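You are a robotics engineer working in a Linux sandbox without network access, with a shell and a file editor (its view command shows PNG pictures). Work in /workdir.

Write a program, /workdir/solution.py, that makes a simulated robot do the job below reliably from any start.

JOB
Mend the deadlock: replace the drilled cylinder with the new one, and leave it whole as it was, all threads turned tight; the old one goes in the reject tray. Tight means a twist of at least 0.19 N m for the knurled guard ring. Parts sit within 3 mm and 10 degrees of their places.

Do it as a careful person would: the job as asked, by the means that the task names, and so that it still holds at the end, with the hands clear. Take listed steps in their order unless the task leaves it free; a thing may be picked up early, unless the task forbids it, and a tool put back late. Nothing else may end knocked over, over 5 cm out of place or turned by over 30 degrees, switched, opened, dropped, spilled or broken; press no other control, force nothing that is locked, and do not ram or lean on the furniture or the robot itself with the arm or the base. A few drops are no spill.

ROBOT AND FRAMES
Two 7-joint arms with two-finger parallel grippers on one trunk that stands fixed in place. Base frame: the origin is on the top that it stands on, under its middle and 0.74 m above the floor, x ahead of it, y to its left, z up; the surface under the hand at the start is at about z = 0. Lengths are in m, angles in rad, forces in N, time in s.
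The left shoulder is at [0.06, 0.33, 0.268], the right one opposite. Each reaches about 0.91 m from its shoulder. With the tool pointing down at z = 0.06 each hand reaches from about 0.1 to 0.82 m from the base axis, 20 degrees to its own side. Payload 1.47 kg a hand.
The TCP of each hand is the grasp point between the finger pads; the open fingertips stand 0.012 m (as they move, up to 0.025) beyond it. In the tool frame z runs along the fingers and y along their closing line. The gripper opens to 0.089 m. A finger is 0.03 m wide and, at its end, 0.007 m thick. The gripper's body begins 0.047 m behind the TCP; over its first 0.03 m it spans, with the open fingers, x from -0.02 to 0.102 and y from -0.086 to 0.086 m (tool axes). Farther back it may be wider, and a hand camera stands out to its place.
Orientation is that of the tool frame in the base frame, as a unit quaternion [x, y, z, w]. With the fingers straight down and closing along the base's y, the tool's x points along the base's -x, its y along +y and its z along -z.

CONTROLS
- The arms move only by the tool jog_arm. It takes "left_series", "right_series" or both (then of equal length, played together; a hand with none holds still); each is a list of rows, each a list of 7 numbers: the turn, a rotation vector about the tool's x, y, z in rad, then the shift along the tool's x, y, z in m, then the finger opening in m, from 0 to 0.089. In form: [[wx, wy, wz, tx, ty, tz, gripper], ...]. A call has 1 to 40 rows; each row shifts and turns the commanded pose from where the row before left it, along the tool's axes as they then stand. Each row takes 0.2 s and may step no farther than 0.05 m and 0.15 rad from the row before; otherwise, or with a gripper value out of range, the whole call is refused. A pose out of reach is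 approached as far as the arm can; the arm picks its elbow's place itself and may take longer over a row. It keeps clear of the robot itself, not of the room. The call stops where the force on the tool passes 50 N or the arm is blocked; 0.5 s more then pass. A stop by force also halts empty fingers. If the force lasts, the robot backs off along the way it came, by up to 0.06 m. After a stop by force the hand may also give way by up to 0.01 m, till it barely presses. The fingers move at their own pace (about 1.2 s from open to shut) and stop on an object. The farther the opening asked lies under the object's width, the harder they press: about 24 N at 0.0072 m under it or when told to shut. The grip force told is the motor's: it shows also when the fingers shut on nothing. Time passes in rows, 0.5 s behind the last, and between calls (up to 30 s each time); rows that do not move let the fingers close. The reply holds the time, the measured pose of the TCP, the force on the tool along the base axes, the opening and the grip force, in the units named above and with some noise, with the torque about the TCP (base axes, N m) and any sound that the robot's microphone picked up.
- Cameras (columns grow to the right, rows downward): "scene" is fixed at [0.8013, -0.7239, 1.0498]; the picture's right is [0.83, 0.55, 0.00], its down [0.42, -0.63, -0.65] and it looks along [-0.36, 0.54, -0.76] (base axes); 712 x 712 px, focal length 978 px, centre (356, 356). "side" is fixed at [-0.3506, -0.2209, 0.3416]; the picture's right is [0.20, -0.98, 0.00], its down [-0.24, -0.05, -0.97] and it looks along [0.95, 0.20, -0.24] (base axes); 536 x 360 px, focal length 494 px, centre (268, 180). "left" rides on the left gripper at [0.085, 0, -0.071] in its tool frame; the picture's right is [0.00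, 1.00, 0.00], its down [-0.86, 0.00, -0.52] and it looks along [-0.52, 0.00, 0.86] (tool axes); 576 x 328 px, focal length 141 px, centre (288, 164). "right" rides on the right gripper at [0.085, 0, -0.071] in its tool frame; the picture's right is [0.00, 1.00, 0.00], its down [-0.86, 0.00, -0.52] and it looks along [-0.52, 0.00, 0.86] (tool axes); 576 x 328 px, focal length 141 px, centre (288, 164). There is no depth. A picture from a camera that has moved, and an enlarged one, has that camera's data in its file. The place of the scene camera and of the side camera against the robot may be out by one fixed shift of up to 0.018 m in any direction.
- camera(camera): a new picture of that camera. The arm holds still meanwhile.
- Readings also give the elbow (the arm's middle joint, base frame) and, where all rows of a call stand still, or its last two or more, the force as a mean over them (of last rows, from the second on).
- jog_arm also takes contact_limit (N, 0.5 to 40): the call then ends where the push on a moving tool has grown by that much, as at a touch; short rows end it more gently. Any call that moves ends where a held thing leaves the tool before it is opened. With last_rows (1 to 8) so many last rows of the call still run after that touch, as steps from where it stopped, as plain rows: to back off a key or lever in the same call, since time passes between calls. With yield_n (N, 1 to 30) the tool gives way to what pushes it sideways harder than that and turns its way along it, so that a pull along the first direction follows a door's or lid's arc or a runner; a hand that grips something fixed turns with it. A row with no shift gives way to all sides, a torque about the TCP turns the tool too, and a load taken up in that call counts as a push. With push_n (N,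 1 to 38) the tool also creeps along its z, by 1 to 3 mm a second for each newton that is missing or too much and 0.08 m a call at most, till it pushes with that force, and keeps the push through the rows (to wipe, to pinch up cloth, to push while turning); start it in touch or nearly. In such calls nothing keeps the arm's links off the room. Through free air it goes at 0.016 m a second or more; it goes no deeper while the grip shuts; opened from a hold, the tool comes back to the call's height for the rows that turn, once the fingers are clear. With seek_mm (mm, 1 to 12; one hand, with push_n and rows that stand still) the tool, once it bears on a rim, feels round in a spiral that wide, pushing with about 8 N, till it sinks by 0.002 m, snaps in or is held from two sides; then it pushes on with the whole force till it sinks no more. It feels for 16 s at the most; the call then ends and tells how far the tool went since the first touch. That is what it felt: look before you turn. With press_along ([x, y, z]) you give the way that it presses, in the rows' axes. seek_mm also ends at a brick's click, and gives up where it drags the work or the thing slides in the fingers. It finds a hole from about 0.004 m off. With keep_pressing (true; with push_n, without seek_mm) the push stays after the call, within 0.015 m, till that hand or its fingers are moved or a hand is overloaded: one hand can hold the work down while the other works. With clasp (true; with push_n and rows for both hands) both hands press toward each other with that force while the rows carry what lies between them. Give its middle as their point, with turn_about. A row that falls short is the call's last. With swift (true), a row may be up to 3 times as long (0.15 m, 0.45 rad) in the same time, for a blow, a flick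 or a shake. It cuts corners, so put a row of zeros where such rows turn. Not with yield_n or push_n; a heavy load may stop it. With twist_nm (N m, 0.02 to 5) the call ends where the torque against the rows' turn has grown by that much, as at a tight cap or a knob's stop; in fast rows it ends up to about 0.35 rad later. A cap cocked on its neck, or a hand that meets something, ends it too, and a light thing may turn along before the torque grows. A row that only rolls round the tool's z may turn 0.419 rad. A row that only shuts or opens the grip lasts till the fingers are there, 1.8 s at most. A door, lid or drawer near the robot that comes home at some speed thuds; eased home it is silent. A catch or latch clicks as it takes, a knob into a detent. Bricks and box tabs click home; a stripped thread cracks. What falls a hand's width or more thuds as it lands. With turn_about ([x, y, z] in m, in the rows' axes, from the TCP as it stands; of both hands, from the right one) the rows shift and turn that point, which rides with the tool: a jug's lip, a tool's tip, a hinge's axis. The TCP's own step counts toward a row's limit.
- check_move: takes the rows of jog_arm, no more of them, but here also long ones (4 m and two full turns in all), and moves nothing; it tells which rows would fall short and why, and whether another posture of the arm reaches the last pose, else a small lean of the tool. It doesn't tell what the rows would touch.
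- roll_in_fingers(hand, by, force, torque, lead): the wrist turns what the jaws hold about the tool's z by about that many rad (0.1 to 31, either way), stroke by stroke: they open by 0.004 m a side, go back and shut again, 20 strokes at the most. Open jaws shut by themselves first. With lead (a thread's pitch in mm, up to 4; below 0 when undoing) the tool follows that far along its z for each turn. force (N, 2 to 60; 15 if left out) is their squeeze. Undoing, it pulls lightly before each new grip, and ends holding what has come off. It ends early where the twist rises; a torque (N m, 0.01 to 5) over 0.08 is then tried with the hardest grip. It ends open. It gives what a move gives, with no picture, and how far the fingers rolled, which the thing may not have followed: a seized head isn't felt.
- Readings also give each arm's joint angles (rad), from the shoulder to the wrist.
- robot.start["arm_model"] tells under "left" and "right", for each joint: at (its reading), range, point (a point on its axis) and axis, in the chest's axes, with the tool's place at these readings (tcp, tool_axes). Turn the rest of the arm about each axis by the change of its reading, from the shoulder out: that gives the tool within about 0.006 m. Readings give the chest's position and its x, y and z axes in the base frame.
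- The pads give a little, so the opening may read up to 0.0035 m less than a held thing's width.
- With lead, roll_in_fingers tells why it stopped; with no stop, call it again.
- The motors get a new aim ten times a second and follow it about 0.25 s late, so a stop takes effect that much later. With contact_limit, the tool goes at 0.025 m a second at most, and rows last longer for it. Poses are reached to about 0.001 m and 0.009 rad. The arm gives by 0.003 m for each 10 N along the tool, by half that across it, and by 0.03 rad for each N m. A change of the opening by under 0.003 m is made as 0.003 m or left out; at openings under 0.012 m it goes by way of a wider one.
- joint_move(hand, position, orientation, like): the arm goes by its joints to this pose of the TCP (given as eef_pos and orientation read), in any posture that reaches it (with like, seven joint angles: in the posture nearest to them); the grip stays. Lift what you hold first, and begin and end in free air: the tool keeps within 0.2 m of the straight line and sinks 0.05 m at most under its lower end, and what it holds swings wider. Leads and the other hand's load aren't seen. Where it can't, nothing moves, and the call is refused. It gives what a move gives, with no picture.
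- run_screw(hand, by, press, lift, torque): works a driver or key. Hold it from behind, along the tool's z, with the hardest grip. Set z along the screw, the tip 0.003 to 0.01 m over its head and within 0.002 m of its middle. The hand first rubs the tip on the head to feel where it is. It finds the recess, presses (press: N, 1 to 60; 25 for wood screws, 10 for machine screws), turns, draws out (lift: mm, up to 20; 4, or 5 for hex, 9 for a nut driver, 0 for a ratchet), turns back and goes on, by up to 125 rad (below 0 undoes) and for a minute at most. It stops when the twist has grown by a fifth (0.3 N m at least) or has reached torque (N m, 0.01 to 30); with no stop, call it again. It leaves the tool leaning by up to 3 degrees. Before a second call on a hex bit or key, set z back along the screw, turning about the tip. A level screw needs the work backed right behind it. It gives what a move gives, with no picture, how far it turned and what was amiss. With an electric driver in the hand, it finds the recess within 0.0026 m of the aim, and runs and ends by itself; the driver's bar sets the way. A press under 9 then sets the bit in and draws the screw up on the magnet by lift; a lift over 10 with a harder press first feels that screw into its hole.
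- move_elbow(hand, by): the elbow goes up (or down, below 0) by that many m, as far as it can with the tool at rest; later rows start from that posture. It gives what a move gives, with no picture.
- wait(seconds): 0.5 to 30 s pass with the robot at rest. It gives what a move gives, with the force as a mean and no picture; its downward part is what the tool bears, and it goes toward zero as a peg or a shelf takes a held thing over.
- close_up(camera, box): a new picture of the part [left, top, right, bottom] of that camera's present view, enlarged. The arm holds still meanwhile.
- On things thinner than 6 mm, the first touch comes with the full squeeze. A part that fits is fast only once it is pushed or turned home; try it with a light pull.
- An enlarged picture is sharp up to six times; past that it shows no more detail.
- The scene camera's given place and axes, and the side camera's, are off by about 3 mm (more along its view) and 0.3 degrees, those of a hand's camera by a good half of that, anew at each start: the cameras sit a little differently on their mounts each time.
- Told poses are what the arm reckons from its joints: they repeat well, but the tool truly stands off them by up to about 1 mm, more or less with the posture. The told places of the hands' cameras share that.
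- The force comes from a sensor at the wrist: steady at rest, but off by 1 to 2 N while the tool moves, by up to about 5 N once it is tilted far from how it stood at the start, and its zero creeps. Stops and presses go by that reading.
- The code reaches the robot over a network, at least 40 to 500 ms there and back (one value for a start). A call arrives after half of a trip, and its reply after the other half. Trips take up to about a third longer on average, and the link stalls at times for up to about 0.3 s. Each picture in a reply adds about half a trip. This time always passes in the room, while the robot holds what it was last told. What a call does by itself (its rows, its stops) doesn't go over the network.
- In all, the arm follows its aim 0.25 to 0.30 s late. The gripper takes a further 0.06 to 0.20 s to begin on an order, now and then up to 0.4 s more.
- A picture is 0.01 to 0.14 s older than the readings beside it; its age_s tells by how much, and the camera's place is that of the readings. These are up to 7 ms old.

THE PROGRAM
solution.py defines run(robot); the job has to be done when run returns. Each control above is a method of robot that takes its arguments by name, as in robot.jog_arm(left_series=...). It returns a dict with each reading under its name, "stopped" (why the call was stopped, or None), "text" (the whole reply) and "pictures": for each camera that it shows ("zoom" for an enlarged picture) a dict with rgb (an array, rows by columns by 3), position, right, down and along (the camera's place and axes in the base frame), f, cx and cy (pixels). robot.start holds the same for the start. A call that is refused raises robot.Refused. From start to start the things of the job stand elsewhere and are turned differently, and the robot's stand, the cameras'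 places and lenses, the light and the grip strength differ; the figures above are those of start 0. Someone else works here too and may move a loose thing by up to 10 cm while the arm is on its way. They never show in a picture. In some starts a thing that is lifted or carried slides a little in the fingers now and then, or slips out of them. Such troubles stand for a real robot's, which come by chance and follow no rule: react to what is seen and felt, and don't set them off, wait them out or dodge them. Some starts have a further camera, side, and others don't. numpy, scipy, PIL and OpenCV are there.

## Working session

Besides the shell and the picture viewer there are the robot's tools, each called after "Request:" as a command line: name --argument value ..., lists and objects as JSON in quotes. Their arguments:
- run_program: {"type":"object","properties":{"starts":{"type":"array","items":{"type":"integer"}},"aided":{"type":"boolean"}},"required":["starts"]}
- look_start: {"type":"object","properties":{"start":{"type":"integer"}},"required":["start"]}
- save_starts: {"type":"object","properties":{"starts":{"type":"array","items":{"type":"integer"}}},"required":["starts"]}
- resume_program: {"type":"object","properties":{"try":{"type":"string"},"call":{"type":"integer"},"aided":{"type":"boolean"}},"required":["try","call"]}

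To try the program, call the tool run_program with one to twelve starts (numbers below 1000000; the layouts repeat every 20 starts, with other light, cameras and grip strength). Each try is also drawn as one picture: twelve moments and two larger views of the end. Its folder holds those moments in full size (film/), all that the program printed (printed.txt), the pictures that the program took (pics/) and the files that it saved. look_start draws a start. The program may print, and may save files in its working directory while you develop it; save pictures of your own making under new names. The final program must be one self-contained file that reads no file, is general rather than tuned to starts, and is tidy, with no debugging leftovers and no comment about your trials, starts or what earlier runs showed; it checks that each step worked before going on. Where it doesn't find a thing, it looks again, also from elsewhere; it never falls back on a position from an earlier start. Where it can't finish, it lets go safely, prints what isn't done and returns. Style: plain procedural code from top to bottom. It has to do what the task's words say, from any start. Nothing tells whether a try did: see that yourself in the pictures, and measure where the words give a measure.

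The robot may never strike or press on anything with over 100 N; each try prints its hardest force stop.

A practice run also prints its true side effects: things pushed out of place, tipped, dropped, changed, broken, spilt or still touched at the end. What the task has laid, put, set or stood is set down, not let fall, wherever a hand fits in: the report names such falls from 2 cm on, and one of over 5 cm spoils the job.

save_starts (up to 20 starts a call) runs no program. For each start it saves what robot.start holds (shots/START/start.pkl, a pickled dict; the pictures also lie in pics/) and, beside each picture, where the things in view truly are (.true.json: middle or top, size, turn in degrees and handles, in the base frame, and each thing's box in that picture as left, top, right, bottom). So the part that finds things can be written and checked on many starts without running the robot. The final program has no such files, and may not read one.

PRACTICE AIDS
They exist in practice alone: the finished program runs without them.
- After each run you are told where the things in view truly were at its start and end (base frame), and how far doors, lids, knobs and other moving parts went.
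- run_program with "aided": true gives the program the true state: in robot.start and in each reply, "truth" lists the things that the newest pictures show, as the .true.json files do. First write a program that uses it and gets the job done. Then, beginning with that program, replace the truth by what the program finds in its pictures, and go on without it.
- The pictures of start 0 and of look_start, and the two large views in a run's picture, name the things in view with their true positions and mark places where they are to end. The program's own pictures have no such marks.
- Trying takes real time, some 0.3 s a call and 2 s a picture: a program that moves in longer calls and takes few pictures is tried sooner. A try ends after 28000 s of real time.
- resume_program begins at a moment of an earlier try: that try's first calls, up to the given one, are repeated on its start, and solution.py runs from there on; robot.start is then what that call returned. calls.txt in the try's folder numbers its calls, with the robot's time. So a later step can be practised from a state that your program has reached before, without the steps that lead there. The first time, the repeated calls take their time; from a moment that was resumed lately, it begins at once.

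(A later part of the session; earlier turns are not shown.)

```bash
cd /workdir && sed -n 1,420p src/b_act.py
```

```text
# ---------------------------------------------------------------- what stands on the bench

def block(pose, along=(0, 0), across=(0, 0), radius=0.0, top=1.0, rake=0.0):
    """An upright obstacle with a rounded rectangle for its foot; with a rake it leans back."""
    frame = np.r_[at(pose, 0), pose[3:] if along[0] < along[1] else unit(0.0)]
    return SimpleNamespace(frame=frame, sides=np.array([along, across]).T, radius=radius, top=top, rake=rake)


def beside(obstacle, points):
    """How far points are from an obstacle's sides; below zero inside them."""
    flat = local(obstacle.frame, points)[..., :2] - obstacle.rake * points[..., 2:3] * [0, 1]
    out = np.maximum(obstacle.sides[0] - flat, flat - obstacle.sides[1])
    return np.linalg.norm(np.maximum(out, 0), axis=-1) + np.minimum(out.max(-1), 0) - obstacle.radius


def room(obstacle, points):
    side, over = beside(obstacle, points), points[..., 2] - obstacle.top
    return np.hypot(np.maximum(side, 0), np.maximum(over, 0)) + np.minimum(np.maximum(side, over), 0)


def extent(part, upward):
    """How far a part reaches under its middle when its axis has this upward share."""
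    return part.half * np.abs(upward) + part.radius * np.sqrt(np.maximum(1 - upward ** 2, 0))


def case_block():
    return block(S.lock, (-0.075, 0.095), (-0.065, 0.065), top=CASE_TOP)


def tray_block():
    return block(S.tray, (-0.065, 0.065), (-0.055, 0.055), top=0.03)


def tall_obstacles():
    """The leaflet, the post between the arms and the feet of the arms."""
    return [block(S.leaflet, (-0.21, 0.21), (0, 0.2), top=0.27, rake=0.56), block(np.zeros(3), radius=0.08)] + [
        block(foot, radius=0.075, top=0.17) for foot in SHOULDERS.values()]


def low_obstacles(handled):
    """The lock, the walls of the tray and the parts other than the one being handled."""
    found = [case_block(), block(S.lock, radius=0.0225, top=BOSS_TOP),
             block(S.lock, (-0.092, 0), (-0.015, 0.015), top=0.035), block(S.lock, (-0.07, 0.07), (0, 0.09), top=0.01)]
    for edge in (-1, 1):
        found.append(block(S.tray, (-0.064, 0.064), (0.054 * edge,) * 2, radius=0.002, top=0.03))
        found.append(block(S.tray, (0.0635 * edge - 0.001, 0.0635 * edge + 0.001), (-0.055, 0.055), top=0.03))
    for part in PARTS:
        if part.name != handled.name and part.name in S.where:
            pose = S.where[part.name]
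            found.append(block(pose, radius=part.radius, top=pose[2] + extent(part, pose[5])))
    return found + [block(place, radius=0.04, top=0.04) for place in S.taken]


def floor_under(points):
    return np.where(beside(case_block(), points) < 0, CASE_TOP, np.where(beside(tray_block(), points) < 0, TRAY_FLOOR, 0.0))


def on_lock(pose):
    return apart(pose, S.lock) < 0.004 and pose[5] > 0.98


# ---------------------------------------------------------------- moving the arm

def reading(name):
    return S.reply[S.hand + '_' + name]


def tool():
    return np.array(reading('eef_pos')), Rotation.from_quat(reading('orientation')).as_matrix()


def other_hand():
    return 'left' if S.hand == 'right' else 'right'


def heading(points):
    return bearing(points[..., :3] - SHOULDERS[S.hand])


def reach(points):
    return apart(points, SHOULDERS[S.hand])


def facing(yaw, lean):
    """Tool axes with the camera's side toward the yaw and the closing line level, leaning about that line."""
    side, cos, sin = unit(yaw), np.cos(lean)[..., None], np.sin(lean)[..., None]
    return np.stack([cos * side + sin * UP, np.cross(side, UP), sin * side - cos * UP], -1)


def posture():
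    """The tool's place, its yaw counted from the arm's heading (the wrist), and its lean."""
    point, axes = tool()
    joint = reading('joint angles')[6] * (1 if S.hand == 'left' else -1)
    wrist = joint + wrap(bearing(axes[:, 1]) + np.pi / 2 - heading(point) - joint)
    return point, wrist, np.arctan2(axes[2, 0], -axes[2, 2])


def gripping(part):
    return reading('gripper_force') > 5 and -0.006 < reading('grip_width') - 2 * part.radius < 0.005


def jog(rows, **options):
    """Plays rows of turn and shift; returns why they were stopped, if they were."""
    rows = [[float(value) for value in row] + [S.gap] for row in rows]
    for k in range(0, len(rows), 40):
        S.reply = S.robot.jog_arm(**{S.hand + '_series': rows[k:k + 40]}, **options)
        if S.held and not gripping(S.held):
            part = S.held
            let_go_of(part)
            raise Setback(f'the {part.name} slipped out of the fingers')
        if S.reply['stopped']:
            return S.reply['stopped']
    return None


def follow(stations, step=0.045, **options):
    """Goes through poses of the tool. Only a move that feels for contact may end short of the last one."""
    point, axes = tool()
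    rows = []
    for goal, goal_axes in stations:
        turn = Rotation.from_matrix(axes.T @ goal_axes).as_rotvec()
        count = int(max(np.linalg.norm(goal - point) / step, np.linalg.norm(turn) / 0.148)) + 1
        for _ in range(count):
            rows.append(np.r_[turn, axes.T @ (goal - point)] / count)
            axes = axes @ Rotation.from_rotvec(turn / count).as_matrix()
        point = goal
    stopped = jog(rows, **options)
    if not (stopped and options) and (stopped or np.linalg.norm(tool()[0] - point) > 0.006):
        raise Setback(f'the arm fell short ({stopped or "out of reach"})')
    return stopped


def rise(height, **options):
    point, wrist, lean = posture()
    if height > point[2] + 0.001:
        return follow([(at(point, height), facing(heading(point) + wrist, lean))], 0.02, **options)
    return None


def lower(point, axes, force):
    return follow([(point, axes)], 0.005, contact_limit=force)


def carrying_height(point, axes):
    """The least height of the tool at this place that keeps its load clear of everything under it."""
    offset, axis = axes @ S.hold[:3], axes @ S.hold[3:]
    tops = [thing.top + 0.016 - max(beside(thing, point + offset) - 0.04, 0) for thing in low_obstacles(S.held)]
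    return max(tops + [0.046]) + extent(S.held, axis[2]) - offset[2] + 0.1 * max(abs(axes[2, 0]) - 0.35, 0)


def travel(goal, wrist, lean=0.0):
    """Swings the arm about its shoulder to a place, without passing the wrist's stop; a load rides over what is there."""
    point, first_wrist, first_lean = posture()
    start = np.array([heading(point), reach(point), point[2], first_wrist, first_lean])
    change = np.array([wrap(heading(goal) - start[0]), reach(goal) - start[1], goal[2] - start[2], wrist - first_wrist, lean - first_lean])
    count = int(max(np.linalg.norm(goal - point) / (0.022 if S.held else 0.036), abs(change[3]) / 0.14,
                    np.hypot(change[0] + change[3], change[4]) / 0.14)) + 1
    stations = []
    for k in range(1, count + 1):
        swing, radius, height, turn, tilt = start + change * k / count
        place, axes = SHOULDERS[S.hand] + radius * unit(swing), facing(swing + turn, tilt)
        stations.append((at(place, carrying_height(place, axes) if S.held else height), axes))
    follow(stations)


def roll(angle, rate, sink=0.0, **options):
    """Turns the tool about its own axis, anticlockwise from above, by so much a row."""
    count = int(abs(angle) / rate) + 1
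    return jog([[0, 0, -angle / count, 0, 0, sink / count]] * count, **options)


def fingers(gap):
    S.gap = gap
    jog([[0] * 6])


def make_room(point):
    """Swings the idle arm aside if its hand is near this place, and no farther along the bench than it must."""
    working, S.hand = S.hand, other_hand()
    try:
        here, wrist, _ = posture()
        if apart(here, point) < 0.245:
            swings = np.arange(0, 1.2, 0.02)
            arc = SHOULDERS[S.hand] + max(reach(here), 0.5) * unit(heading(here) + swings * np.sign(SHOULDERS[S.hand][1]))
            crowding = np.maximum(0.27 - apart(arc, point), 0) + np.maximum(0.27 - apart(arc, S.lock), 0)
            straying = np.maximum(apart(arc, S.lock) - max(apart(here, S.lock), 0.36), 0)
            aside = at(arc[np.argmin(crowding + 3 * straying + 0.001 * swings)], 0.36)
            if np.linalg.norm(aside - here) > 0.015:
                S.gap = 0.089
                rise(0.34)
                travel(aside, wrist)
    finally:
        S.hand = working


# ---------------------------------------------------------------- choosing how the hand stands

def awkwardness(part, points, yaws, leans):
    """A cost for each way to hold a part: nearness to obstacles, the limits of the arm, leaning and turning."""
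    wide = part.radius + PLAY
    pairs = [(0.008, wide + 0.004, part.tips - 0.007, 0.007), (-0.008, wide + 0.004, part.tips - 0.007, 0.007),
             (0, wide + 0.008, -0.008, 0.016), (0, wide + 0.022, -0.038, 0.018), (0, 0.06, -0.072, 0.026)]
    balls = np.array(pairs + [(x, -y, z, r) for x, y, z, r in pairs] + [(0.085, 0, -0.071, 0.028), (0, 0, -0.1, 0.04)]
                     + [(0, 0, z, 0.06) for z in (-0.19, -0.25, -0.31)])
    axes = facing(yaws, leans)
    middles = points[:, None] + balls[:, :3] @ axes.transpose(0, 2, 1)
    over_bench = middles[..., 2] + 0.015 * (balls[:, 2] > -0.02)
    gaps = np.stack([room(thing, middles) for thing in low_obstacles(part) + tall_obstacles()] + [over_bench]) - balls[:, 3]
    cost = (np.maximum(1 - gaps / 0.015, 0) ** 2).sum((0, 2)) + BLOCKED * (gaps.min((0, 2)) < 0)
    wrists, flange = wrap(yaws - heading(points)), reach(points - 0.27 * axes[..., 2])
    beyond = (flange < np.maximum(0.225 - 0.28 * points[:, 2], 0.2) + 0.03 * np.abs(leans)) | (flange > 0.67)
    beyond |= np.abs(wrists) > WRIST_RANGE - 0.4 * np.abs(leans)
    return cost + 3 * BLOCKED * beyond + 3 * np.abs(leans) + 0.1 * np.abs(wrists - posture()[1])


def combinations(*choices):
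    picks = np.indices([len(choice) for choice in choices]).reshape(len(choices), -1)
    return [np.asarray(choice)[pick] for choice, pick in zip(choices, picks)]


def plan_grip(part, goal):
    """Place, yaw and lean of the tool for a grip that lets a part go on to its goal, and whether the way is blocked."""
    middle, axis = S.where[part.name][:3], S.where[part.name][3:]
    upright, seated = abs(axis[2]) > 0.99, on_lock(S.where[part.name])
    yaws = heading(middle) + np.arange(-23, 24) / 10 if upright else bearing(axis) + np.array([0, np.pi])
    yaws, leans, offsets = combinations(yaws, [0.0] if seated else np.arange(-6, 10) / 10, [0.0] if seated else [0, -0.005, 0.005])
    over_floor = middle[2] - (BOSS_TOP if apart(middle, S.lock) < 0.01 else floor_under(middle))
    depths = np.maximum(part.depth if upright else 0.012, part.tips + (0.0025 + 0.015 * np.abs(np.sin(leans)) - over_floor) / np.cos(leans))
    points = middle - depths[:, None] * facing(yaws, leans)[..., 2] + offsets[:, None] * unit(yaws)
    hindrance = awkwardness(part, points, yaws, leans)
    for place, yaw in S.balked:
        hindrance += BLOCKED * (apart(place, middle) < 0.015) * (np.abs(np.sin(yaws - yaw)) < 0.3)
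    cost = hindrance + 3 * (offsets != 0)
    if goal == 'lock':
        righted = leans + np.clip(np.arctan2(unit(yaws) @ axis, axis[2]), -np.pi / 2, np.pi / 2)
        cost += 12 * np.maximum(np.abs(righted - np.clip(righted, *LEAN_RANGE)) - 0.1, 0)
        if axis[2] > 0.99:
            final_yaws = yaws + bearing(S.lock[3:]) - S.turn[part.name] if part.name in S.turn else heading(S.lock)
            cost += 10 * ((np.abs(wrap(final_yaws - heading(S.lock))) > WRIST_RANGE - 0.1) | (leans != 0))
    best = np.argmin(cost)
    return points[best], yaws[best], leans[best], hindrance[best] > BLOCKED


def held_tilt():
    """The lean of the tool at which the held part is upright."""
    return np.arctan2(S.hold[3], -S.hold[5])


def plan_release(part, goal):
    """Place, yaw and lean of the tool for setting the held part down in the tray or on a clear piece of bench."""
    tilt = held_tilt()
    if goal == 'tray':
        places, leans = disc(S.tray, 0.021, 0.01), np.arange(-12, 19) / 20
    else:
        places, leans = disc(S.lock, 0.27, 0.025), np.unique(np.clip(tilt + np.arange(-2, 3) * np.pi / 2, *LEAN_RANGE))
        free = np.min([beside(thing, places) for thing in low_obstacles(part) + tall_obstacles() + [tray_block()]], 0)
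        free = np.minimum(free, np.minimum(reach(places) - 0.18, apart(places, np.array(S.reply[other_hand() + '_eef_pos'])) - 0.15))
        places = places[free >= min(0.07, np.sort(free)[-10])]
    places, wrists, leans = combinations(places, np.arange(-11, 12) / 5, leans)
    yaws, tilts = heading(places) + wrists, wrap(tilt - leans)
    points = places + (floor_under(places) + extent(part, np.cos(tilts)))[:, None] * UP - facing(yaws, leans) @ S.hold[:3]
    cost = awkwardness(part, points, yaws, leans)
    if goal == 'tray':
        cost += 5 * apart(places, S.tray)
    else:
        quarters = np.round(tilts / (np.pi / 2))
        rocking = np.abs(tilts - quarters * np.pi / 2)
        cost += 8 * apart(places, S.lock) + 10 * np.maximum(np.abs(reach(places) - 0.42) - 0.1, 0)
        cost += 30 * rocking ** 2 + 50 * (rocking > 0.4) + 10 * np.abs(quarters)
        lying = np.abs(quarters) == 1
        next_leans = np.where(quarters[lying] > 0, LEAN_RANGE[0], LEAN_RANGE[1])
        if lying.any():
            cost[lying] += np.minimum(awkwardness(part, points[lying] + 0.01 * UP, yaws[lying], next_leans), 9)
    best = np.argmin(cost)
    return points[best], yaws[best], leans[best]


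# ---------------------------------------------------------------- looking

def hand_view(picture):
    view = make_view(picture)
    view.position = view.position + tool()[1] @ S.camera_error
    return view


def wide_view():
    return hand_view(S.robot.camera(camera=S.hand)['pictures'][S.hand])


def close_view(middle, radius):
    """An enlarged picture of what lies within a radius of a point."""
    point, axes = tool()
    first, size = S.robot.start['pictures'][S.hand], S.robot.start['pictures'][S.hand]['rgb'].shape[1::-1]
    moved = axes @ Rotation.from_quat(S.robot.start[S.hand + '_orientation']).as_matrix().T
    camera = SimpleNamespace(f=first['f'], cx=first['cx'], cy=first['cy'], **{key: moved @ first[key] for key in ('right', 'down', 'along')},
                             position=point + moved @ (np.array(first['position']) - S.robot.start[S.hand + '_eef_pos']))
    half = max(camera.f * radius / np.linalg.norm(middle[:3] - camera.position), 27)
    pixel = np.clip(project(camera, middle[:3]), 27, np.array(size) - 27)
    box = np.r_[np.maximum(pixel - half, 0), np.minimum(pixel + half, size)]
    return hand_view(S.robot.close_up(camera=S.hand, box=[int(value) for value in box])['pictures']['zoom'])


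def look_around(middle, radius):
    """Three views of a region from a clear place above it, a third of a turn apart."""
    stands = disc(at(middle, 0), 0.3, 0.01)
    crowded = np.abs(reach(stands) - 0.41) > (0.205 if apart(middle, S.lock) < 0.01 else 0.17)
    if S.leaflet is not None:
        crowded |= np.min([beside(thing, stands) for thing in tall_obstacles()], 0) < 0.07
    stand = at(stands[np.argmin(apart(stands, middle) + crowded)], max(HOVER, 0.095 + 0.62 * radius))
    make_room(stand)
    S.gap = 0.089
    rise(min(stand[2], 0.31))
    views = []
    for wrist in np.array([2.1, 0, -2.1]) * (1 if posture()[1] > 0 else -1):
        travel(stand, wrist)
        views.append(wide_view() if radius > 0.25 else close_view(middle, radius + 0.015))
    return views


def find_lock():
    """Finds the case from afar, takes the nearer arm over it and measures it from there; returns those views."""
    views = [make_view(picture) for picture in S.robot.start['pictures'].values()]
    every_way = unit(np.arange(0, 2 * np.pi, 0.1))
    for attempt in range(4):
        places = red_patches(views)
        if places:
            guesses = poses_of(disc(places[0], 0.07, 0.008), every_way)
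            S.lock = max((fit(CASE, guesses, [view], turning(0.08), 0.008, 0.002, 2) for view in views), key=lambda found: found[1])[0]
            S.hand = min(SHOULDERS, key=lambda hand: apart(S.lock, SHOULDERS[hand]))
        else:
            S.hand = other_hand()
            S.lock = np.r_[at(tool()[0], 0), unit(0.0)]
        rise(0.31)
        close = look_around(S.lock, 0.33)
        S.lock, score = fit(CASE, poses_of(disc(S.lock, 0.05, 0.006), every_way), close, turning(0.08), 0.006, 0.0015)
        if score > 0.4:
            return close
        views = close + [make_view(S.robot.camera(camera='scene')['pictures']['scene'])]
    raise Unfinished('the lock was not found')


def find_leaflet(views):
    """The leaflet stands behind the lock; if it is not made out, that whole side is kept clear."""
    behind = np.cross(UP, S.lock[3:])
    guesses = poses_of(disc(S.lock[:3] + 0.17 * behind, 0.2, 0.012), unit(bearing(S.lock[3:]) + np.arange(-0.6, 0.61, 0.06)))
    pose, score = fit(LEAFLET, guesses, views, turning(0.2), 0.012, 0.002)
    S.leaflet = pose if score > 0.25 else np.r_[S.lock[:3] + 0.1 * behind, S.lock[3:]]


def spot_tray(views, middle, radius):
    places = disc(at(middle, 0), radius, 0.007)
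    places = places[yellowness(views, places + TRAY_FLOOR * UP) > S.bench_tint + 0.15]
    pose, score = fit(TRAY, poses_of(places, unit(np.arange(0, np.pi, 0.1))), views, turning(0.06), 0.007, 0.0015)
    if score > 0.3:
        S.tray = pose
    return score > 0.3


def find_tray():
    """Looks for the tray from above its last place, then ever farther about the lock."""
    for middle, radius in ((S.lock if S.tray is None else S.tray, 0.24), (S.lock, 0.4)):
        if spot_tray(look_around(middle, radius), middle, radius):
            return
    raise Unfinished('the reject tray was not found')


def calibrate():
    """Views of the guard ring from three sides give the lock's axis and the true place of the camera on the hand."""
    equations, places = [], []
    for wrist in np.array([2.1, 0, -2.1]) * np.sign(posture()[1]):
        travel(at(S.lock, HOVER - 0.005), wrist)
        view = close_view(at(S.lock, 0.068), 0.036)
        pose, score = fit(RING, poses_of(disc(at(S.lock, RING.seat), 0.01, 0.0015), UP), [view], standing(view), 0.0015, 0.0002)
        if score > 0.4:
            equations.append(np.hstack([np.eye(3)[:, :2], -tool()[1]]))
            places.append(pose[:3] - RING.seat * UP)
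    if len(places) < 2:
        raise Unfinished('the guard ring was not made out on the lock')
    solution = np.linalg.lstsq(np.vstack(equations), np.hstack(places), rcond=None)[0]
    S.lock[:2], S.camera_error = solution[:2], S.camera_error + solution[2:]


def brassiness(part, pose, views):
    """How much yellower than the bench a part looks just inside its outline."""
    edges = [outline(part, pose[None], view.position)[0][0] for view in views]
    tints = [yellowness([view], 0.75 * edge + 0.25 * edge.mean(0)) for view, edge in zip(views, edges)]
    return np.percentile(tints, 70) - S.bench_tint


def right_colour(part, pose, views):
    """Away from the lock, the two cylinders are told apart by the brass of the new one."""
    return part in (RING, COLLAR) or on_lock(pose) or (brassiness(part, pose, views) > 0.13) == (part is NEW)


def keyway_turn(view, top):
    """How the new cylinder with its top at this point is turned; None if it shows no keyway."""
    pose, score = fit(KEY_FACE, poses_of(top, unit(np.arange(0, 2 * np.pi, 0.08))), [view], turning(0.007), 0.0005, 0.0002, 2)
    return bearing(pose[3:]) if score > 0.3 else None


def keyway_end(pose, views):
    """The pose of the new cylinder with its axis toward the end that bears the dark keyway."""
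    if abs(pose[5]) > 0.9:
        pose = np.r_[pose[:3], pose[3:] * np.sign(pose[5])]
        return pose if keyway_turn(views[-1], pose[:3] + NEW.half * pose[3:]) is not None else pose * [1, 1, 1, -1, -1, -1]
    across = normal(np.cross(pose[3:], UP))
    spread = disc(np.zeros(3), 0.011, 0.0004) @ np.array([across, np.cross(pose[3:], across), pose[3:]])
    marks = []
    for axis in (pose[3:], -pose[3:]):
        view = max(views, key=lambda one: normal(one.position - pose[:3]) @ axis)
        shades = sample(view.colour, project(view, pose[:3] + NEW.half * axis + spread))[:, 0]
        marks.append(np.median(shades) - np.percentile(shades, 1.5))
    return np.r_[pose[:3], pose[3:] * (1 if marks[0] > marks[1] else -1)]


def resting_poses(part, places, fallen):
    """The ways in which a part can stand, and if it has fallen also lie, at these places."""
    floors = places * [1, 1, 0] + floor_under(places)[:, None] * UP
```

```bash
cd /workdir && sed -n '421,$p' src/b_act.py
```

```text
    poses = [poses_of(floors + part.half * UP, UP)]
    if fallen:
        poses.append(poses_of(floors + part.radius * UP, unit(np.arange(0, 2 * np.pi if part is RING else np.pi, np.pi / 8))))
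        poses.append(poses_of(floors[:len(floors) if part is RING else 0] + part.half * UP, -UP))
    if len(places) and apart(places, S.lock).min() < 0.01:
        poses.append(poses_of([at(S.lock, part.seat + lift) for lift in np.arange(0, 0.027, 0.002)], UP))
    return np.vstack(poses)


def spot_part(part, views, middle, radius, wrong):
    """The likeliest pose of a part in these views, leaving out places that were tried in vain."""
    places = disc(at(middle, 0), radius, 0.004)
    others = [S.where[other.name] for other in PARTS if other is not part and other.name in S.where]
    for pose in wrong + [pose for pose in others if not on_lock(pose) and not wrong]:
        places = places[apart(places, pose) > 0.015]
    places = places[np.min([beside(thing, places) for thing in tall_obstacles()], 0) > -0.02]
    if part is NEW:
        places = places[yellowness(views, places + (floor_under(places) + 0.017)[:, None] * UP) > S.bench_tint + 0.08]
    return fit(part, resting_poses(part, places, part.name in S.where), views, tumbling, 0.004, 0.0008, 10)


def glance(part, goal):
    """One close look from where the grip would begin; True if the part stands upright about where it was expected."""
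    guess = S.where[part.name]
    point, yaw, lean, _ = plan_grip(part, goal)
    make_room(point)
    S.gap = 0.089
    travel(at(point, max(HOVER, point[2] + 0.03)), wrap(yaw - heading(point)), lean)
    view = close_view(guess, 0.05)
    pose, score = fit(part, resting_poses(part, disc(guess, 0.025, 0.002), False), [view], standing(view), 0.002, 0.0003)
    if score < 0.43 or not right_colour(part, pose, [view]):
        return False
    if not on_lock(pose):
        error = floor_under(pose) + part.half - pose[2]
        if abs(error) > 0.005:
            return False
        pose[:3] += (pose[:3] - view.position) * error / (pose[2] - view.position[2])
    if part is NEW:
        turn = keyway_turn(view, pose[:3] + NEW.half * UP)
        if turn is None:
            return False
        S.turn[NEW.name] = turn
    S.where[part.name] = pose
    return True


def study(part):
    """Three close looks, for a part that may have fallen over; True if it is about where it was expected."""
    guess = S.where[part.name]
    views = look_around(guess, 0.04)
    guesses = np.vstack([guess, resting_poses(part, disc(guess, 0.018, 0.003), True)])
    pose, score = fit(part, guesses, views, tumbling, 0.003, 0.0004, 6)
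    if score < 0.35 or not right_colour(part, pose, views):
        return False
    if part is NEW:
        pose = keyway_end(pose, views)
        turn = keyway_turn(views[-1], pose[:3] + NEW.half * pose[3:])
        S.turn[NEW.name] = turn or 0.0
    elif part is not RING and pose[5] < 0:
        pose[3:] *= -1
    S.where[part.name] = pose
    return True


def locate(part, goal):
    """Measures where a part is now; if it is not where it was, searches ever farther."""
    if part.name in S.where and (glance(part, goal) if S.where[part.name][5] > 0.98 else study(part)):
        return
    last, wrong = S.where.get(part.name, S.lock), []
    for middle, radius in ((last, 0.14), (last, 0.24), (S.lock, 0.36)):
        views = look_around(middle, radius)
        for _ in range(2):
            pose, score = spot_part(part, views, middle, radius, wrong)
            if score < 0.25:
                break
            S.where[part.name] = pose
            if (abs(pose[5]) > 0.9 and glance(part, goal)) or study(part):
                return
            wrong.append(pose)
    raise Unfinished(f'the {part.name} was not found')


def check_hold(part):
    """Measures how the part sits in the fingers, where it may have slid; returns by how much that was news."""
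    point, axes = tool()
    middle, axis = point + axes @ S.hold[:3], axes @ S.hold[3:]
    view = close_view(middle + 0.4 * part.half * axis, part.radius + 0.014)
    slides = [middle + x * axes[:, 0] + z * axes[:, 2] for x in np.arange(-5, 6) * 0.0015 for z in np.arange(-3, 9) * 0.0015]
    across = np.cross(axes[:, 1], axis)
    shifting = [shift(axes[:, 0]), shift(axes[:, 1]), shift(2 * normal(middle - view.position))]
    pose, score = fit(part, poses_of(slides, axis), [view], lambda _: shifting, 0.0015, 0.0002)
    tilted, tilted_score = fit(part, poses_of(slides, normal(axis + np.outer(np.arange(-4, 5) * 0.08, across))), [view],
                               lambda _: shifting + [np.r_[-40 * part.half * across, 40 * across]], 0.0015, 0.0002)
    if tilted_score > score + 0.06:
        pose, score = tilted, tilted_score
    if score < 0.35:
        return 0.0
    news = np.linalg.norm(pose[:3] - middle) + part.half * np.linalg.norm(pose[3:] - axis)
    S.hold = np.r_[axes.T @ (pose[:3] - point), axes.T @ pose[3:]]
    turn = keyway_turn(view, pose[:3] + NEW.half * pose[3:]) if part is NEW and pose[5] > 0.98 else None
    if turn is not None:
        news += part.radius * abs(wrap(turn - bearing(axes[:, 1]) - S.hold_turn))
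        S.hold_turn = turn - bearing(axes[:, 1])
    return news


# ---------------------------------------------------------------- handling the parts

def take_hold_of(part, pose):
    point, axes = tool()
    S.held, S.hold = part, np.r_[axes.T @ (pose[:3] - point), axes.T @ pose[3:]] * [1, 0, 1, 1, 0, 1]
    S.hold_turn = S.turn.get(part.name, 0.0) - bearing(axes[:, 1])


def let_go_of(part):
    """Notes where a part that has left the fingers is to be expected."""
    point, axes = tool()
    middle, axis = point + axes @ S.hold[:3], axes @ S.hold[3:]
    axis = UP * np.sign(axis[2]) if abs(axis[2]) > 0.7 else normal(axis * [1, 1, 0])
    height = part.seat if apart(middle, S.lock) < 0.004 else floor_under(middle) + extent(part, axis[2])
    S.held, S.where[part.name] = None, np.r_[at(middle, height), axis]
    if part.name in S.turn:
        S.turn[part.name] = S.hold_turn + bearing(axes[:, 1])


def release(part):
    let_go_of(part)
    fingers(2 * (part.radius + PLAY))
    rise(HOVER)


def grip_ring(wrist):
    """Takes a fresh grip on the guard ring, centred on the lock, with the wrist wound to this angle."""
    if reading('gripper_force') > 5:
        fingers(0.072)
    S.gap = 0.072
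    roll(wrist - posture()[1], 0.4)
    if lower(at(S.lock, 0.073), facing(heading(S.lock) + wrist, 0.0), 8):
        raise Setback('the fingers met something on their way round the guard ring')
    fingers(2 * RING.radius - 0.015)
    if not gripping(RING):
        raise Setback('the fingers did not find the guard ring')


def unscrew():
    """Undoes the guard ring stroke by stroke, till a light pull lifts it."""
    for _ in range(10):
        grip_ring(-WRIST_RANGE)
        roll(2 * WRIST_RANGE, 0.2)
        point = tool()[0]
        if not rise(point[2] + 0.006, contact_limit=8) and gripping(RING):
            return take_hold_of(RING, np.r_[tool()[0] - RING.depth * UP, UP])
    raise Unfinished('the guard ring does not come off')


def tighten():
    """Turns the guard ring on in small steps till it keeps bearing well over the twist asked; returns the most it bore."""
    grip_ring(WRIST_RANGE)
    twists = [0.0, 0.0]
    for _ in range(45):
        roll(-0.03, 0.04)
        twists = sorted(twists + [reading('wrist_torque')[2]])
        if twists[-3] > 1.6 * TIGHT or twists[-1] > 2.4 * TIGHT:
            break
    return twists[-1]


def screw_down():
    """Runs the guard ring down its thread stroke by stroke and tightens it; returns the twist that it bore."""
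    for _ in range(10):
        grip_ring(WRIST_RANGE)
        if roll(-2 * WRIST_RANGE, 0.14, 0.0016, twist_nm=0.14):
            twist = tighten()
            if twist > 1.5 * TIGHT:
                fingers(0.072)
                rise(HOVER)
                return twist
    raise Setback('the guard ring does not take its thread')


def grip(part, goal):
    """Grips a part by its round sides; one that lies hemmed in is pinched as a plain lump, any way that the fingers fit."""
    pose = S.where[part.name]
    point, yaw, lean, blocked = plan_grip(part, goal)
    if blocked and abs(pose[5]) <= 0.99:
        part = SimpleNamespace(name=part.name, radius=np.hypot(part.radius, part.half), half=extent(part, pose[5]), depth=0.0, tips=0.025)
        pose = S.where[part.name] = np.r_[pose[:3], UP]
        point, yaw, lean, _ = plan_grip(part, 'bench')
    S.gap = 2 * (part.radius + PLAY)
    travel(at(point, max(HOVER, point[2] + 0.03)), wrap(yaw - heading(point)), lean)
    if lower(point, facing(yaw, lean), 6) and tool()[0][2] > point[2] + 0.004:
        S.balked.append((pose, yaw))
        raise Setback(f'the fingers met something on their way to the {part.name}')
    fingers(2 * part.radius - 0.015 if part in PARTS else 0.0)
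    if part not in PARTS:
        part.radius = max(reading('grip_width'), 0.015) / 2
    if not gripping(part):
        raise Setback(f'the fingers did not find the {part.name}')
    take_hold_of(part, pose)


def pick(part, goal):
    seated = on_lock(S.where[part.name])
    if seated and part is RING:
        unscrew()
    else:
        grip(part, goal)
    if rise(carrying_height(*tool()), **({'contact_limit': 20} if seated else {})):
        release(S.held)
        raise Setback(f'the {part.name} is stuck')


def set_down(part, goal):
    """Lowers the held part till it touches the floor of the tray, or a clear piece of bench, and lets go."""
    for _ in range(3):
        point, yaw, lean = plan_release(part, goal)
        travel(point, wrap(yaw - heading(point)), lean)
        if goal != 'tray':
            break
        before = S.tray
        if not spot_tray([wide_view()], S.tray, 0.14):
            set_down(part, 'bench')
            find_tray()
            raise Setback('the reject tray was not where it had been')
        if apart(S.tray, before) < 0.01:
            break
    if part in PARTS:
        check_hold(part)
    axes = facing(yaw, lean)
    offset, axis = axes @ S.hold[:3], axes @ S.hold[3:]
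    point[2] = floor_under(point + offset) + extent(part, axis[2]) - offset[2]
    for force in (3, 6):
        lower(point - 0.005 * UP, axes, force)
        if tool()[0][2] < point[2] + (0.003 if force == 3 else 0.011):
            return release(part)
    S.taken.append(point + offset)
    raise Setback(f'something lay under the {part.name}')


def line_up(part, twist):
    """Carries the held part over the lock; returns the tool's pose that seats it, or None if this grip will not do."""
    news = np.inf
    for looks in range(4):
        yaw = bearing(S.lock[3:]) + twist - S.hold_turn + np.pi / 2 if part.name in S.turn else heading(S.lock) + posture()[1]
        axes = facing(yaw, held_tilt())
        point = at(S.lock, part.seat) - axes @ S.hold[:3]
        if abs(held_tilt()) > 0.07 or abs(wrap(yaw - heading(point))) > WRIST_RANGE + 0.2:
            return None
        if news > 0.0015 and looks < 3:
            travel(point, wrap(yaw - heading(point)), held_tilt())
            news = check_hold(part)
    return point, axes


def insert(part):
    """Lowers the held part onto the lock, feeling for the way in if it catches; failing that, sets it down for a new grip."""
    for twist in (0.0, 0.08, -0.08):
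        seated = line_up(part, twist)
        if seated is None:
            break
        point, axes = seated
        low_enough = point[2] + (0.007 if part is RING else 0.0035)
        follow([(at(point, carrying_height(point, axes) - 0.008), axes)], 0.005)
        lower(point - 0.003 * UP, axes, 5)
        if tool()[0][2] > low_enough:
            jog([[0] * 6] * 10, push_n=10, seek_mm=3)
        if tool()[0][2] <= low_enough:
            return release(part)
        print(f'the {part.name} did not go on')
        rise(carrying_height(*tool()))
    set_down(part, 'bench')


def arrived(part, goal):
    pose = S.where[part.name]
    if goal == 'lock':
        keyed = part is not NEW or abs(wrap(S.turn[NEW.name] - bearing(S.lock[3:]))) < np.radians(9)
        return on_lock(pose) and keyed and pose[2] < part.seat + (0.012 if part is RING else 0.004)
    if goal == 'tray' and pose[2] < 0.032 and not spot_tray([wide_view()], S.tray, 0.14):
        find_tray()
    return pose[2] < 0.032 and (beside(tray_block(), pose[:3]) < 0) == (goal == 'tray')


def recover(setback):
    """Gets the hand clear after a setback; what it holds, it keeps."""
    print(f'{setback}; trying again')
    try:
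        if not S.held:
            fingers(min(max(reading('grip_width') + 0.016, S.gap), 0.089))
        rise(carrying_height(*tool()) if S.held else HOVER + 0.01)
    except Setback as another:
        print(another)


def bring(part, goal):
    """Takes a part to the 'bench', the 'tray' or the 'lock', till a look shows it there."""
    for _ in range(12):
        try:
            if not S.held:
                locate(part, goal)
                if arrived(part, goal):
                    return
                pick(part, goal)
            if goal == 'lock' and S.held is part:
                insert(part)
            else:
                set_down(S.held, 'tray' if goal == 'tray' else 'bench')
        except Setback as setback:
            recover(setback)
    raise Unfinished(f'the {part.name} could not be brought to the {goal}')


# ---------------------------------------------------------------- the job

def survey():
    """Finds the lock and what stands round it, and makes sure of the new cylinder before anything is undone."""
    views = find_lock()
    S.bench_tint = np.median(yellowness(views, disc(S.lock, 0.25, 0.01)))
    find_leaflet(views)
    if not spot_tray(views, S.lock, 0.36):
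        find_tray()
    make_room(S.tray)
    pose, score = spot_part(NEW, views, S.lock, 0.36, [])
    if score > 0.25:
        S.where[NEW.name] = pose
    calibrate()
    for part in (RING, COLLAR, OLD):
        S.where[part.name] = np.r_[at(S.lock, part.seat), UP]
    S.turn[COLLAR.name] = bearing(S.lock[3:])
    locate(NEW, 'bench')


def fit_guard_ring():
    for _ in range(3):
        bring(RING, 'lock')
        try:
            twist = screw_down()
            locate(RING, 'lock')
            if on_lock(S.where[RING.name]) and S.where[RING.name][2] < RING.seat + 0.0018:
                print(f'the guard ring is home and bore {twist:.2f} N m')
                return
        except Setback as setback:
            recover(setback)
        bring(RING, 'bench')
    raise Unfinished('the guard ring does not go home')


def clear_off():
    """Sets down whatever is still held and lifts the open hand away."""
    for _ in range(3):
        try:
            if S.held:
                set_down(S.held, 'bench')
            fingers(min(reading('grip_width') + 0.02, 0.089))
            rise(0.22)
            return
        except (Setback, Unfinished) as trouble:
            recover(trouble)


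def run(robot):
    vars(S).update(robot=robot, reply=robot.start, hand='left', gap=0.089, held=None, camera_error=np.zeros(3),
                   lock=None, tray=None, leaflet=None, where={}, turn={}, taken=[], balked=[])
    steps = [('find the lock and its parts', survey),
             ('take the guard ring off', lambda: bring(RING, 'bench')),
             ('take the collar off', lambda: bring(COLLAR, 'bench')),
             ('put the drilled cylinder in the reject tray', lambda: bring(OLD, 'tray')),
             ('put the new cylinder in', lambda: bring(NEW, 'lock')),
             ('put the collar back', lambda: bring(COLLAR, 'lock')),
             ('screw the guard ring tight', fit_guard_ring)]
    try:
        while steps:
            steps[0][1]()
            steps.pop(0)
        print('the deadlock is mended')
    except (Setback, Unfinished, robot.Refused) as trouble:
        print(f'{trouble}; not done: ' + ', '.join(name for name, _ in steps))
    clear_off()
```

```bash
cd /workdir && cat src/z_debug.py; echo ------; cat dev/x_drop.py; echo ------; cat dev/kin.py; echo -----; cat dev/lv.py
```

```text
# ================= development tail
import pickle, time, sys, traceback
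np.set_printoptions(precision=1, suppress=True, linewidth=200)
_LOG = []; _T = {}
_NAMES = {'guard ring': 'knurled guard ring', 'collar': 'hardened steel collar'}
def _mm(p): return np.round(np.asarray(p)[:3] * 1000, 1)
def _say(*a): print('%6.1f' % S.reply['time_s'], *a)
class _Robot:
    def __init__(s, r): s.r = r; s.start = r.start; s.Refused = r.Refused; s.note(r.start)
    def note(s, r):
        for t in r.get('truth') or []: _T[t['name']] = t
    def __getattr__(s, n):
        f = getattr(s.r, n)
        def g(**k):
            r = f(**k); s.note(r)
            if n == 'jog_arm':
                h = S.hand; o = {a: b for a, b in k.items() if not a.endswith('series')}
                extra = [l for l in r['text'].split('\n') if not l.startswith(('left', 'right', 'chest', 'time_s', 'stops so far', 'mean force'))]
                if o or extra or len(k[h + '_series']) == 1 or _VERBOSE:
                    print('%6.1f' % r['time_s'], ' jog', h[0], len(k[h + '_series']), o or '', _mm(r[h + '_eef_pos']), 'F', r[h + '_ft_force'], 'Tz', r[h + '_wrist_torque'][2], 'w', r[h + '_grip_width'], r[h + '_gripper_force'], 'q7', r[h + '_joint angles'][6], ' | '.join(extra).split('; the commanded')[0][:260])
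            return r
        return g
_VERBOSE = False
_make_view = make_view
def make_view(picture):
    v = _make_view(picture); v.rgb = picture['rgb']; return v
_fit = fit
def fit(thing, poses, views, freedom, step, slack, tries=4):
    t = time.time(); pose, score = _fit(thing, poses, views, freedom, step, slack, tries)
    who = sys._getframe(1).f_code.co_name
    tr = _T.get(_NAMES.get(thing.name, thing.name)) if thing.name != 'keyway' else _T.get('new cylinder')
    e = ''
    if tr and pose is not None and 'centre' in tr:
        c = np.array(tr['centre'], float)
        if 'cyl' in tr['name'] and tr['tilt'] < 5: c -= 0.0015 * unit(np.radians(tr['yaw'] - 90.0))
        e = 'ERR %s yaw %s tilt %s' % (_mm(pose[:3] - c), tr['yaw'], tr['tilt'])
    if who != '<genexpr>':
        _say('  fit', who, thing.name, 's=%.2f' % score, None if pose is None else '%s dir %.1f tilt %.1f' % (_mm(pose), np.degrees(bearing(pose[3:])), np.degrees(np.arccos(np.clip(pose[5], -1, 1)))), e, 'n=%d %.1fs' % (len(poses), time.time() - t))
        _LOG.append(dict(who=who, name=thing.name, pose=None if pose is None else pose.copy(), score=score, truth=dict(_T), t=S.reply['time_s'], tool=tool(), hold=getattr(S, 'hold', None), state={k: getattr(S, k, None) for k in ('lock', 'tray', 'leaflet', 'bench_tint', 'hand')}, where=dict(S.where),
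                         views=[{k: getattr(v, k) for k in ('position', 'right', 'down', 'along', 'f', 'cx', 'cy', 'rgb')} for v in views]))
    return pose, score
def _wrap(name, show=lambda r: r):
    f = globals()[name]
    def g(*a):
        if name in ('bring', 'pick', 'insert', 'set_down', 'screw_down', 'look_around'): _say(name.upper(), *[getattr(x, 'name', _mm(x) if isinstance(x, np.ndarray) else x) for x in a])
        r = f(*a)
        if show: _say('  ', name, show(r))
        return r
    globals()[name] = g
for _n in ('bring', 'pick', 'insert', 'set_down', 'screw_down', 'look_around'): _wrap(_n, None)
for _n in ('plan_grip', 'plan_release'): _wrap(_n, lambda r: '%s wrist %.2f lean %.2f' % (_mm(r[0]), wrap(r[1] - heading(r[0])), r[2]) + (' BLOCKED' if len(r) > 3 and r[3] else ''))
_wrap('calibrate', lambda r: '%s %.2f cam %s tint %.2f' % (_mm(S.lock), np.degrees(bearing(S.lock[3:])), _mm(S.camera_error), S.bench_tint))
_wrap('check_hold', lambda r: 'news %.1f hold %s tilt %.1f' % (r * 1000, _mm(S.hold), np.degrees(held_tilt())))
_rc = right_colour
def right_colour(part, pose, views):
    r = _rc(part, pose, views)
    if part in (OLD, NEW): _say('   colour', part.name, '%.2f' % brassiness(part, pose, views), r)
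    return r
_run = run
def run(robot):
    try: _run(_Robot(robot))
    except Exception: traceback.print_exc(file=sys.stdout)
    finally: pickle.dump(_LOG, open('log.pkl', 'wb'))
------


# ================= scenario: drop parts in awkward ways, and recover them till they are held ready over the lock
import os
class _Ready(Exception): pass
def _truth(part):
    t = _T.get(_NAMES.get(part.name, part.name)); return t and (t.get('centre'), t.get('yaw'), t.get('tilt'))
def _drop(part, rng):
    kind = rng.choice(['case', 'gap', 'top', 'free', 'tray', 'boss'], p=[.3, .15, .15, .2, .1, .1])
    u, v = S.lock[3:], np.cross(UP, S.lock[3:])
    if kind == 'case':
        a, c = (rng.uniform(-.06, .1), -.065 - rng.uniform(-.005, .03)) if rng.random() < .6 else (.095 + rng.uniform(-.005, .03), rng.uniform(-.06, .04))
    elif kind == 'gap': a, c = rng.uniform(-.12, -.09), rng.uniform(-.05, .03)
    elif kind == 'top': a, c = rng.uniform(-.05, .08), rng.uniform(-.06, -.04)
    elif kind == 'tray': a, c = rng.uniform(-.22, -.16), rng.uniform(-.03, .03)
    elif kind == 'boss': a, c = rng.uniform(-.012, .012), rng.uniform(-.02, 0)
    else: a, c = rng.uniform(-.05, .12), rng.uniform(-.17, -.12)
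    spot = S.lock[:3] + a * u + c * v
    for _ in range(50):
        wrist, lean = rng.uniform(-1.9, 1.9), rng.choice([rng.uniform(-.55, -.3), rng.uniform(.4, .9), rng.uniform(.7, .9)])
        axes = facing(heading(spot) + wrist, lean); point = at(spot, 0.05) - axes @ S.hold[:3]; point[2] = carrying_height(point, axes)
        if awkwardness(part, point[None], np.array([heading(spot) + wrist]), np.array([lean]))[0] < 15: break
    else: wrist, lean = 0.0, 0.0; point = at(spot, .11)
    _say('DROP', part.name, kind, 'u %.3f v %.3f lean %.2f' % (a, c, lean))
    make_room(point) if False else None
    travel(point, wrist, lean)
    let_go_of(part); fingers(2 * part.radius + 0.016); rise(HOVER + 0.02)
def _cycle(part, rng, drop=True):
    global insert
    real = insert
    def fake(p):
        if line_up(p, 0.0) is None: return set_down(p, 'bench')
        raise _Ready()
    insert = fake
    global arrived
    real_arrived = arrived
    arrived = lambda p, g: False if g == 'lock' else real_arrived(p, g)
    t0 = S.reply['time_s']
    try: bring(part, 'lock')
    except _Ready: _say('READY', part.name, 'after %.0f s' % (S.reply['time_s'] - t0), _truth(part))
    finally: insert = real; arrived = real_arrived
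def _scenario(robot):
    vars(S).update(robot=robot, reply=robot.start, hand='left', gap=0.089, held=None, camera_error=np.zeros(3), lock=None, tray=None, leaflet=None, where={}, turn={}, taken=[], balked=[])
    seed = int(abs(robot.start['left_eef_pos'][0] * 1e4 + robot.start['right_eef_pos'][1] * 3e4 + robot.start['left_eef_pos'][2] * 7e4))
    rng = np.random.default_rng(seed)
    survey()
    part = _WHICH[seed % len(_WHICH)]
    if part is not NEW: bring(RING, 'bench')
    if part in (COLLAR, OLD): bring(COLLAR, 'bench')
    if part is OLD: pick(OLD, 'tray')
    else: _cycle(part, rng)
    while S.reply['time_s'] < _UNTIL:
        try: _drop(part, rng)
        except Setback as s: recover(s)
        try:
            if part is OLD:
                bring(OLD, 'tray'); _say('READY', part.name, _truth(part))
                while not S.held:
                    try: pick(OLD, 'tray')
                    except Setback as s: recover(s); locate(OLD, 'tray')
                part = S.held if False else part
            else: _cycle(part, rng)
        except Unfinished as e:
            _say('FAILED', e, _truth(part)); break
    clear_off()
_WHICH = [NEW, NEW, RING, COLLAR, NEW, RING, COLLAR]; _UNTIL = 450
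_run = _scenario
------
import numpy as np, pickle
from scipy.spatial.transform import Rotation as Rot
from scipy.optimize import least_squares
st=pickle.load(open('/workdir/shots/0/start.pkl','rb'))
def down(yaw): return Rot.from_euler('z', yaw).as_matrix() @ np.diag([-1.0, 1.0, -1.0])
def fk(m,q,chest=np.array([0,0,0.268])):
    R=np.eye(3);t=np.zeros(3);pts=[];ax=[]
    for i in range(7):
        a=np.array(m['axis'][i]);a/=np.linalg.norm(a);p=np.array(m['point'][i])
        pts.append(R@p+t+chest);ax.append(R@a)
        Ri=Rot.from_rotvec(a*(q[i]-m['at'][i])).as_matrix()
        t=t+R@(p-Ri@p);R=R@Ri
    return R@np.array(m['tcp'])+t+chest,R@np.array(m['tool_axes']).T,np.array(pts),np.array(ax)
if __name__=='__main__':
    np.set_printoptions(precision=4,suppress=True)
    for h in('left','right'):
        m=st['arm_model'][h]
        p,R,pts,ax=fk(m,np.zeros(7)); print(h,p,'\n',R,'\n',pts,'\n',ax)
    m=st['arm_model']['right']
    print(fk(m,[1.986, -1.412, -1.363, 2.63, -1.314, 1.531, -2.44])[:2])
    for h,sy in(('right',-0.33),('left',0.33)):
      m=st['arm_model'][h]; lo,hi=np.array(m['range']).T
      for z in (0.025,0.055,0.08,0.12,0.2):
        for r in (0.1,0.12,0.14,0.16,0.18,0.2,0.22,0.25):
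            best=None
            def f(x):
                q=np.array([0,x[0],0,x[1],0,x[2],0]);p,R,_,_=fk(m,q)
                return [p[0]-0.06-r,p[2]-z,R[0,2]]
            s=least_squares(f,[-0.4,2.9,0.6]); print(h,z,r,s.x,round(s.cost,8))
      break
    for s in range(20):
        d=pickle.load(open(f'/workdir/shots/{s}/start.pkl','rb')); print(s,d['left_joint angles'],d['right_joint angles'])
-----
"""overlay helper for the dev log"""
import pickle, sys, importlib, numpy as np, cv2
sys.path.insert(0, '/workdir')
import types
src = open('/workdir/src/a_see.py').read() + open('/workdir/src/b_act.py').read()
M = types.ModuleType('M'); exec(compile(src, 'M', 'exec'), M.__dict__)
from PIL import Image
THINGS = {t.name: t for t in (M.RING, M.COLLAR, M.OLD, M.NEW, M.CASE, M.TRAY, M.LEAFLET, M.KEY_FACE)}
def load(run): return pickle.load(open(f'/workdir/runs/{run}/log.pkl', 'rb'))
def setup(e):
    vars(M.S).update(e['state']); M.S.where = e['where']; M.S.taken = []
    return [M.make_view(v) for v in e['views']]
def overlay(e, pose=None, k=0, size=400, label=''):
    v = e['views'][k]; vv = types.SimpleNamespace(**v)
    pose = e['pose'] if pose is None else pose
    vars(M.S).update(e['state'])
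    im = np.ascontiguousarray(v['rgb']); sc = size / im.shape[0]
    im = cv2.resize(im, None, fx=sc, fy=sc, interpolation=cv2.INTER_AREA if sc < 1 else cv2.INTER_CUBIC)
    if pose is not None:
        pts, _ = M.outline(THINGS[e['name']], pose[None], vv.position)
        for p in (M.project(vv, pts[0]) + 0.5) * sc: cv2.circle(im, (int(p[0]), int(p[1])), 1, (0, 255, 0), -1)
    cv2.putText(im, label or '%s %s %.2f t%.0f' % (e['who'], e['name'][:8], e['score'], e['t']), (3, 14), 0, 0.45, (255, 255, 0), 1)
    return im
def sheet(ims, name, cols=4):
    h = max(i.shape[0] for i in ims); w = max(i.shape[1] for i in ims)
    out = np.zeros((h * ((len(ims) + cols - 1) // cols), w * cols, 3), np.uint8)
    for n, i in enumerate(ims): out[n // cols * h:n // cols * h + i.shape[0], n % cols * w:n % cols * w + i.shape[1]] = i
    Image.fromarray(out).save(f'/workdir/pics/{name}.png')
```

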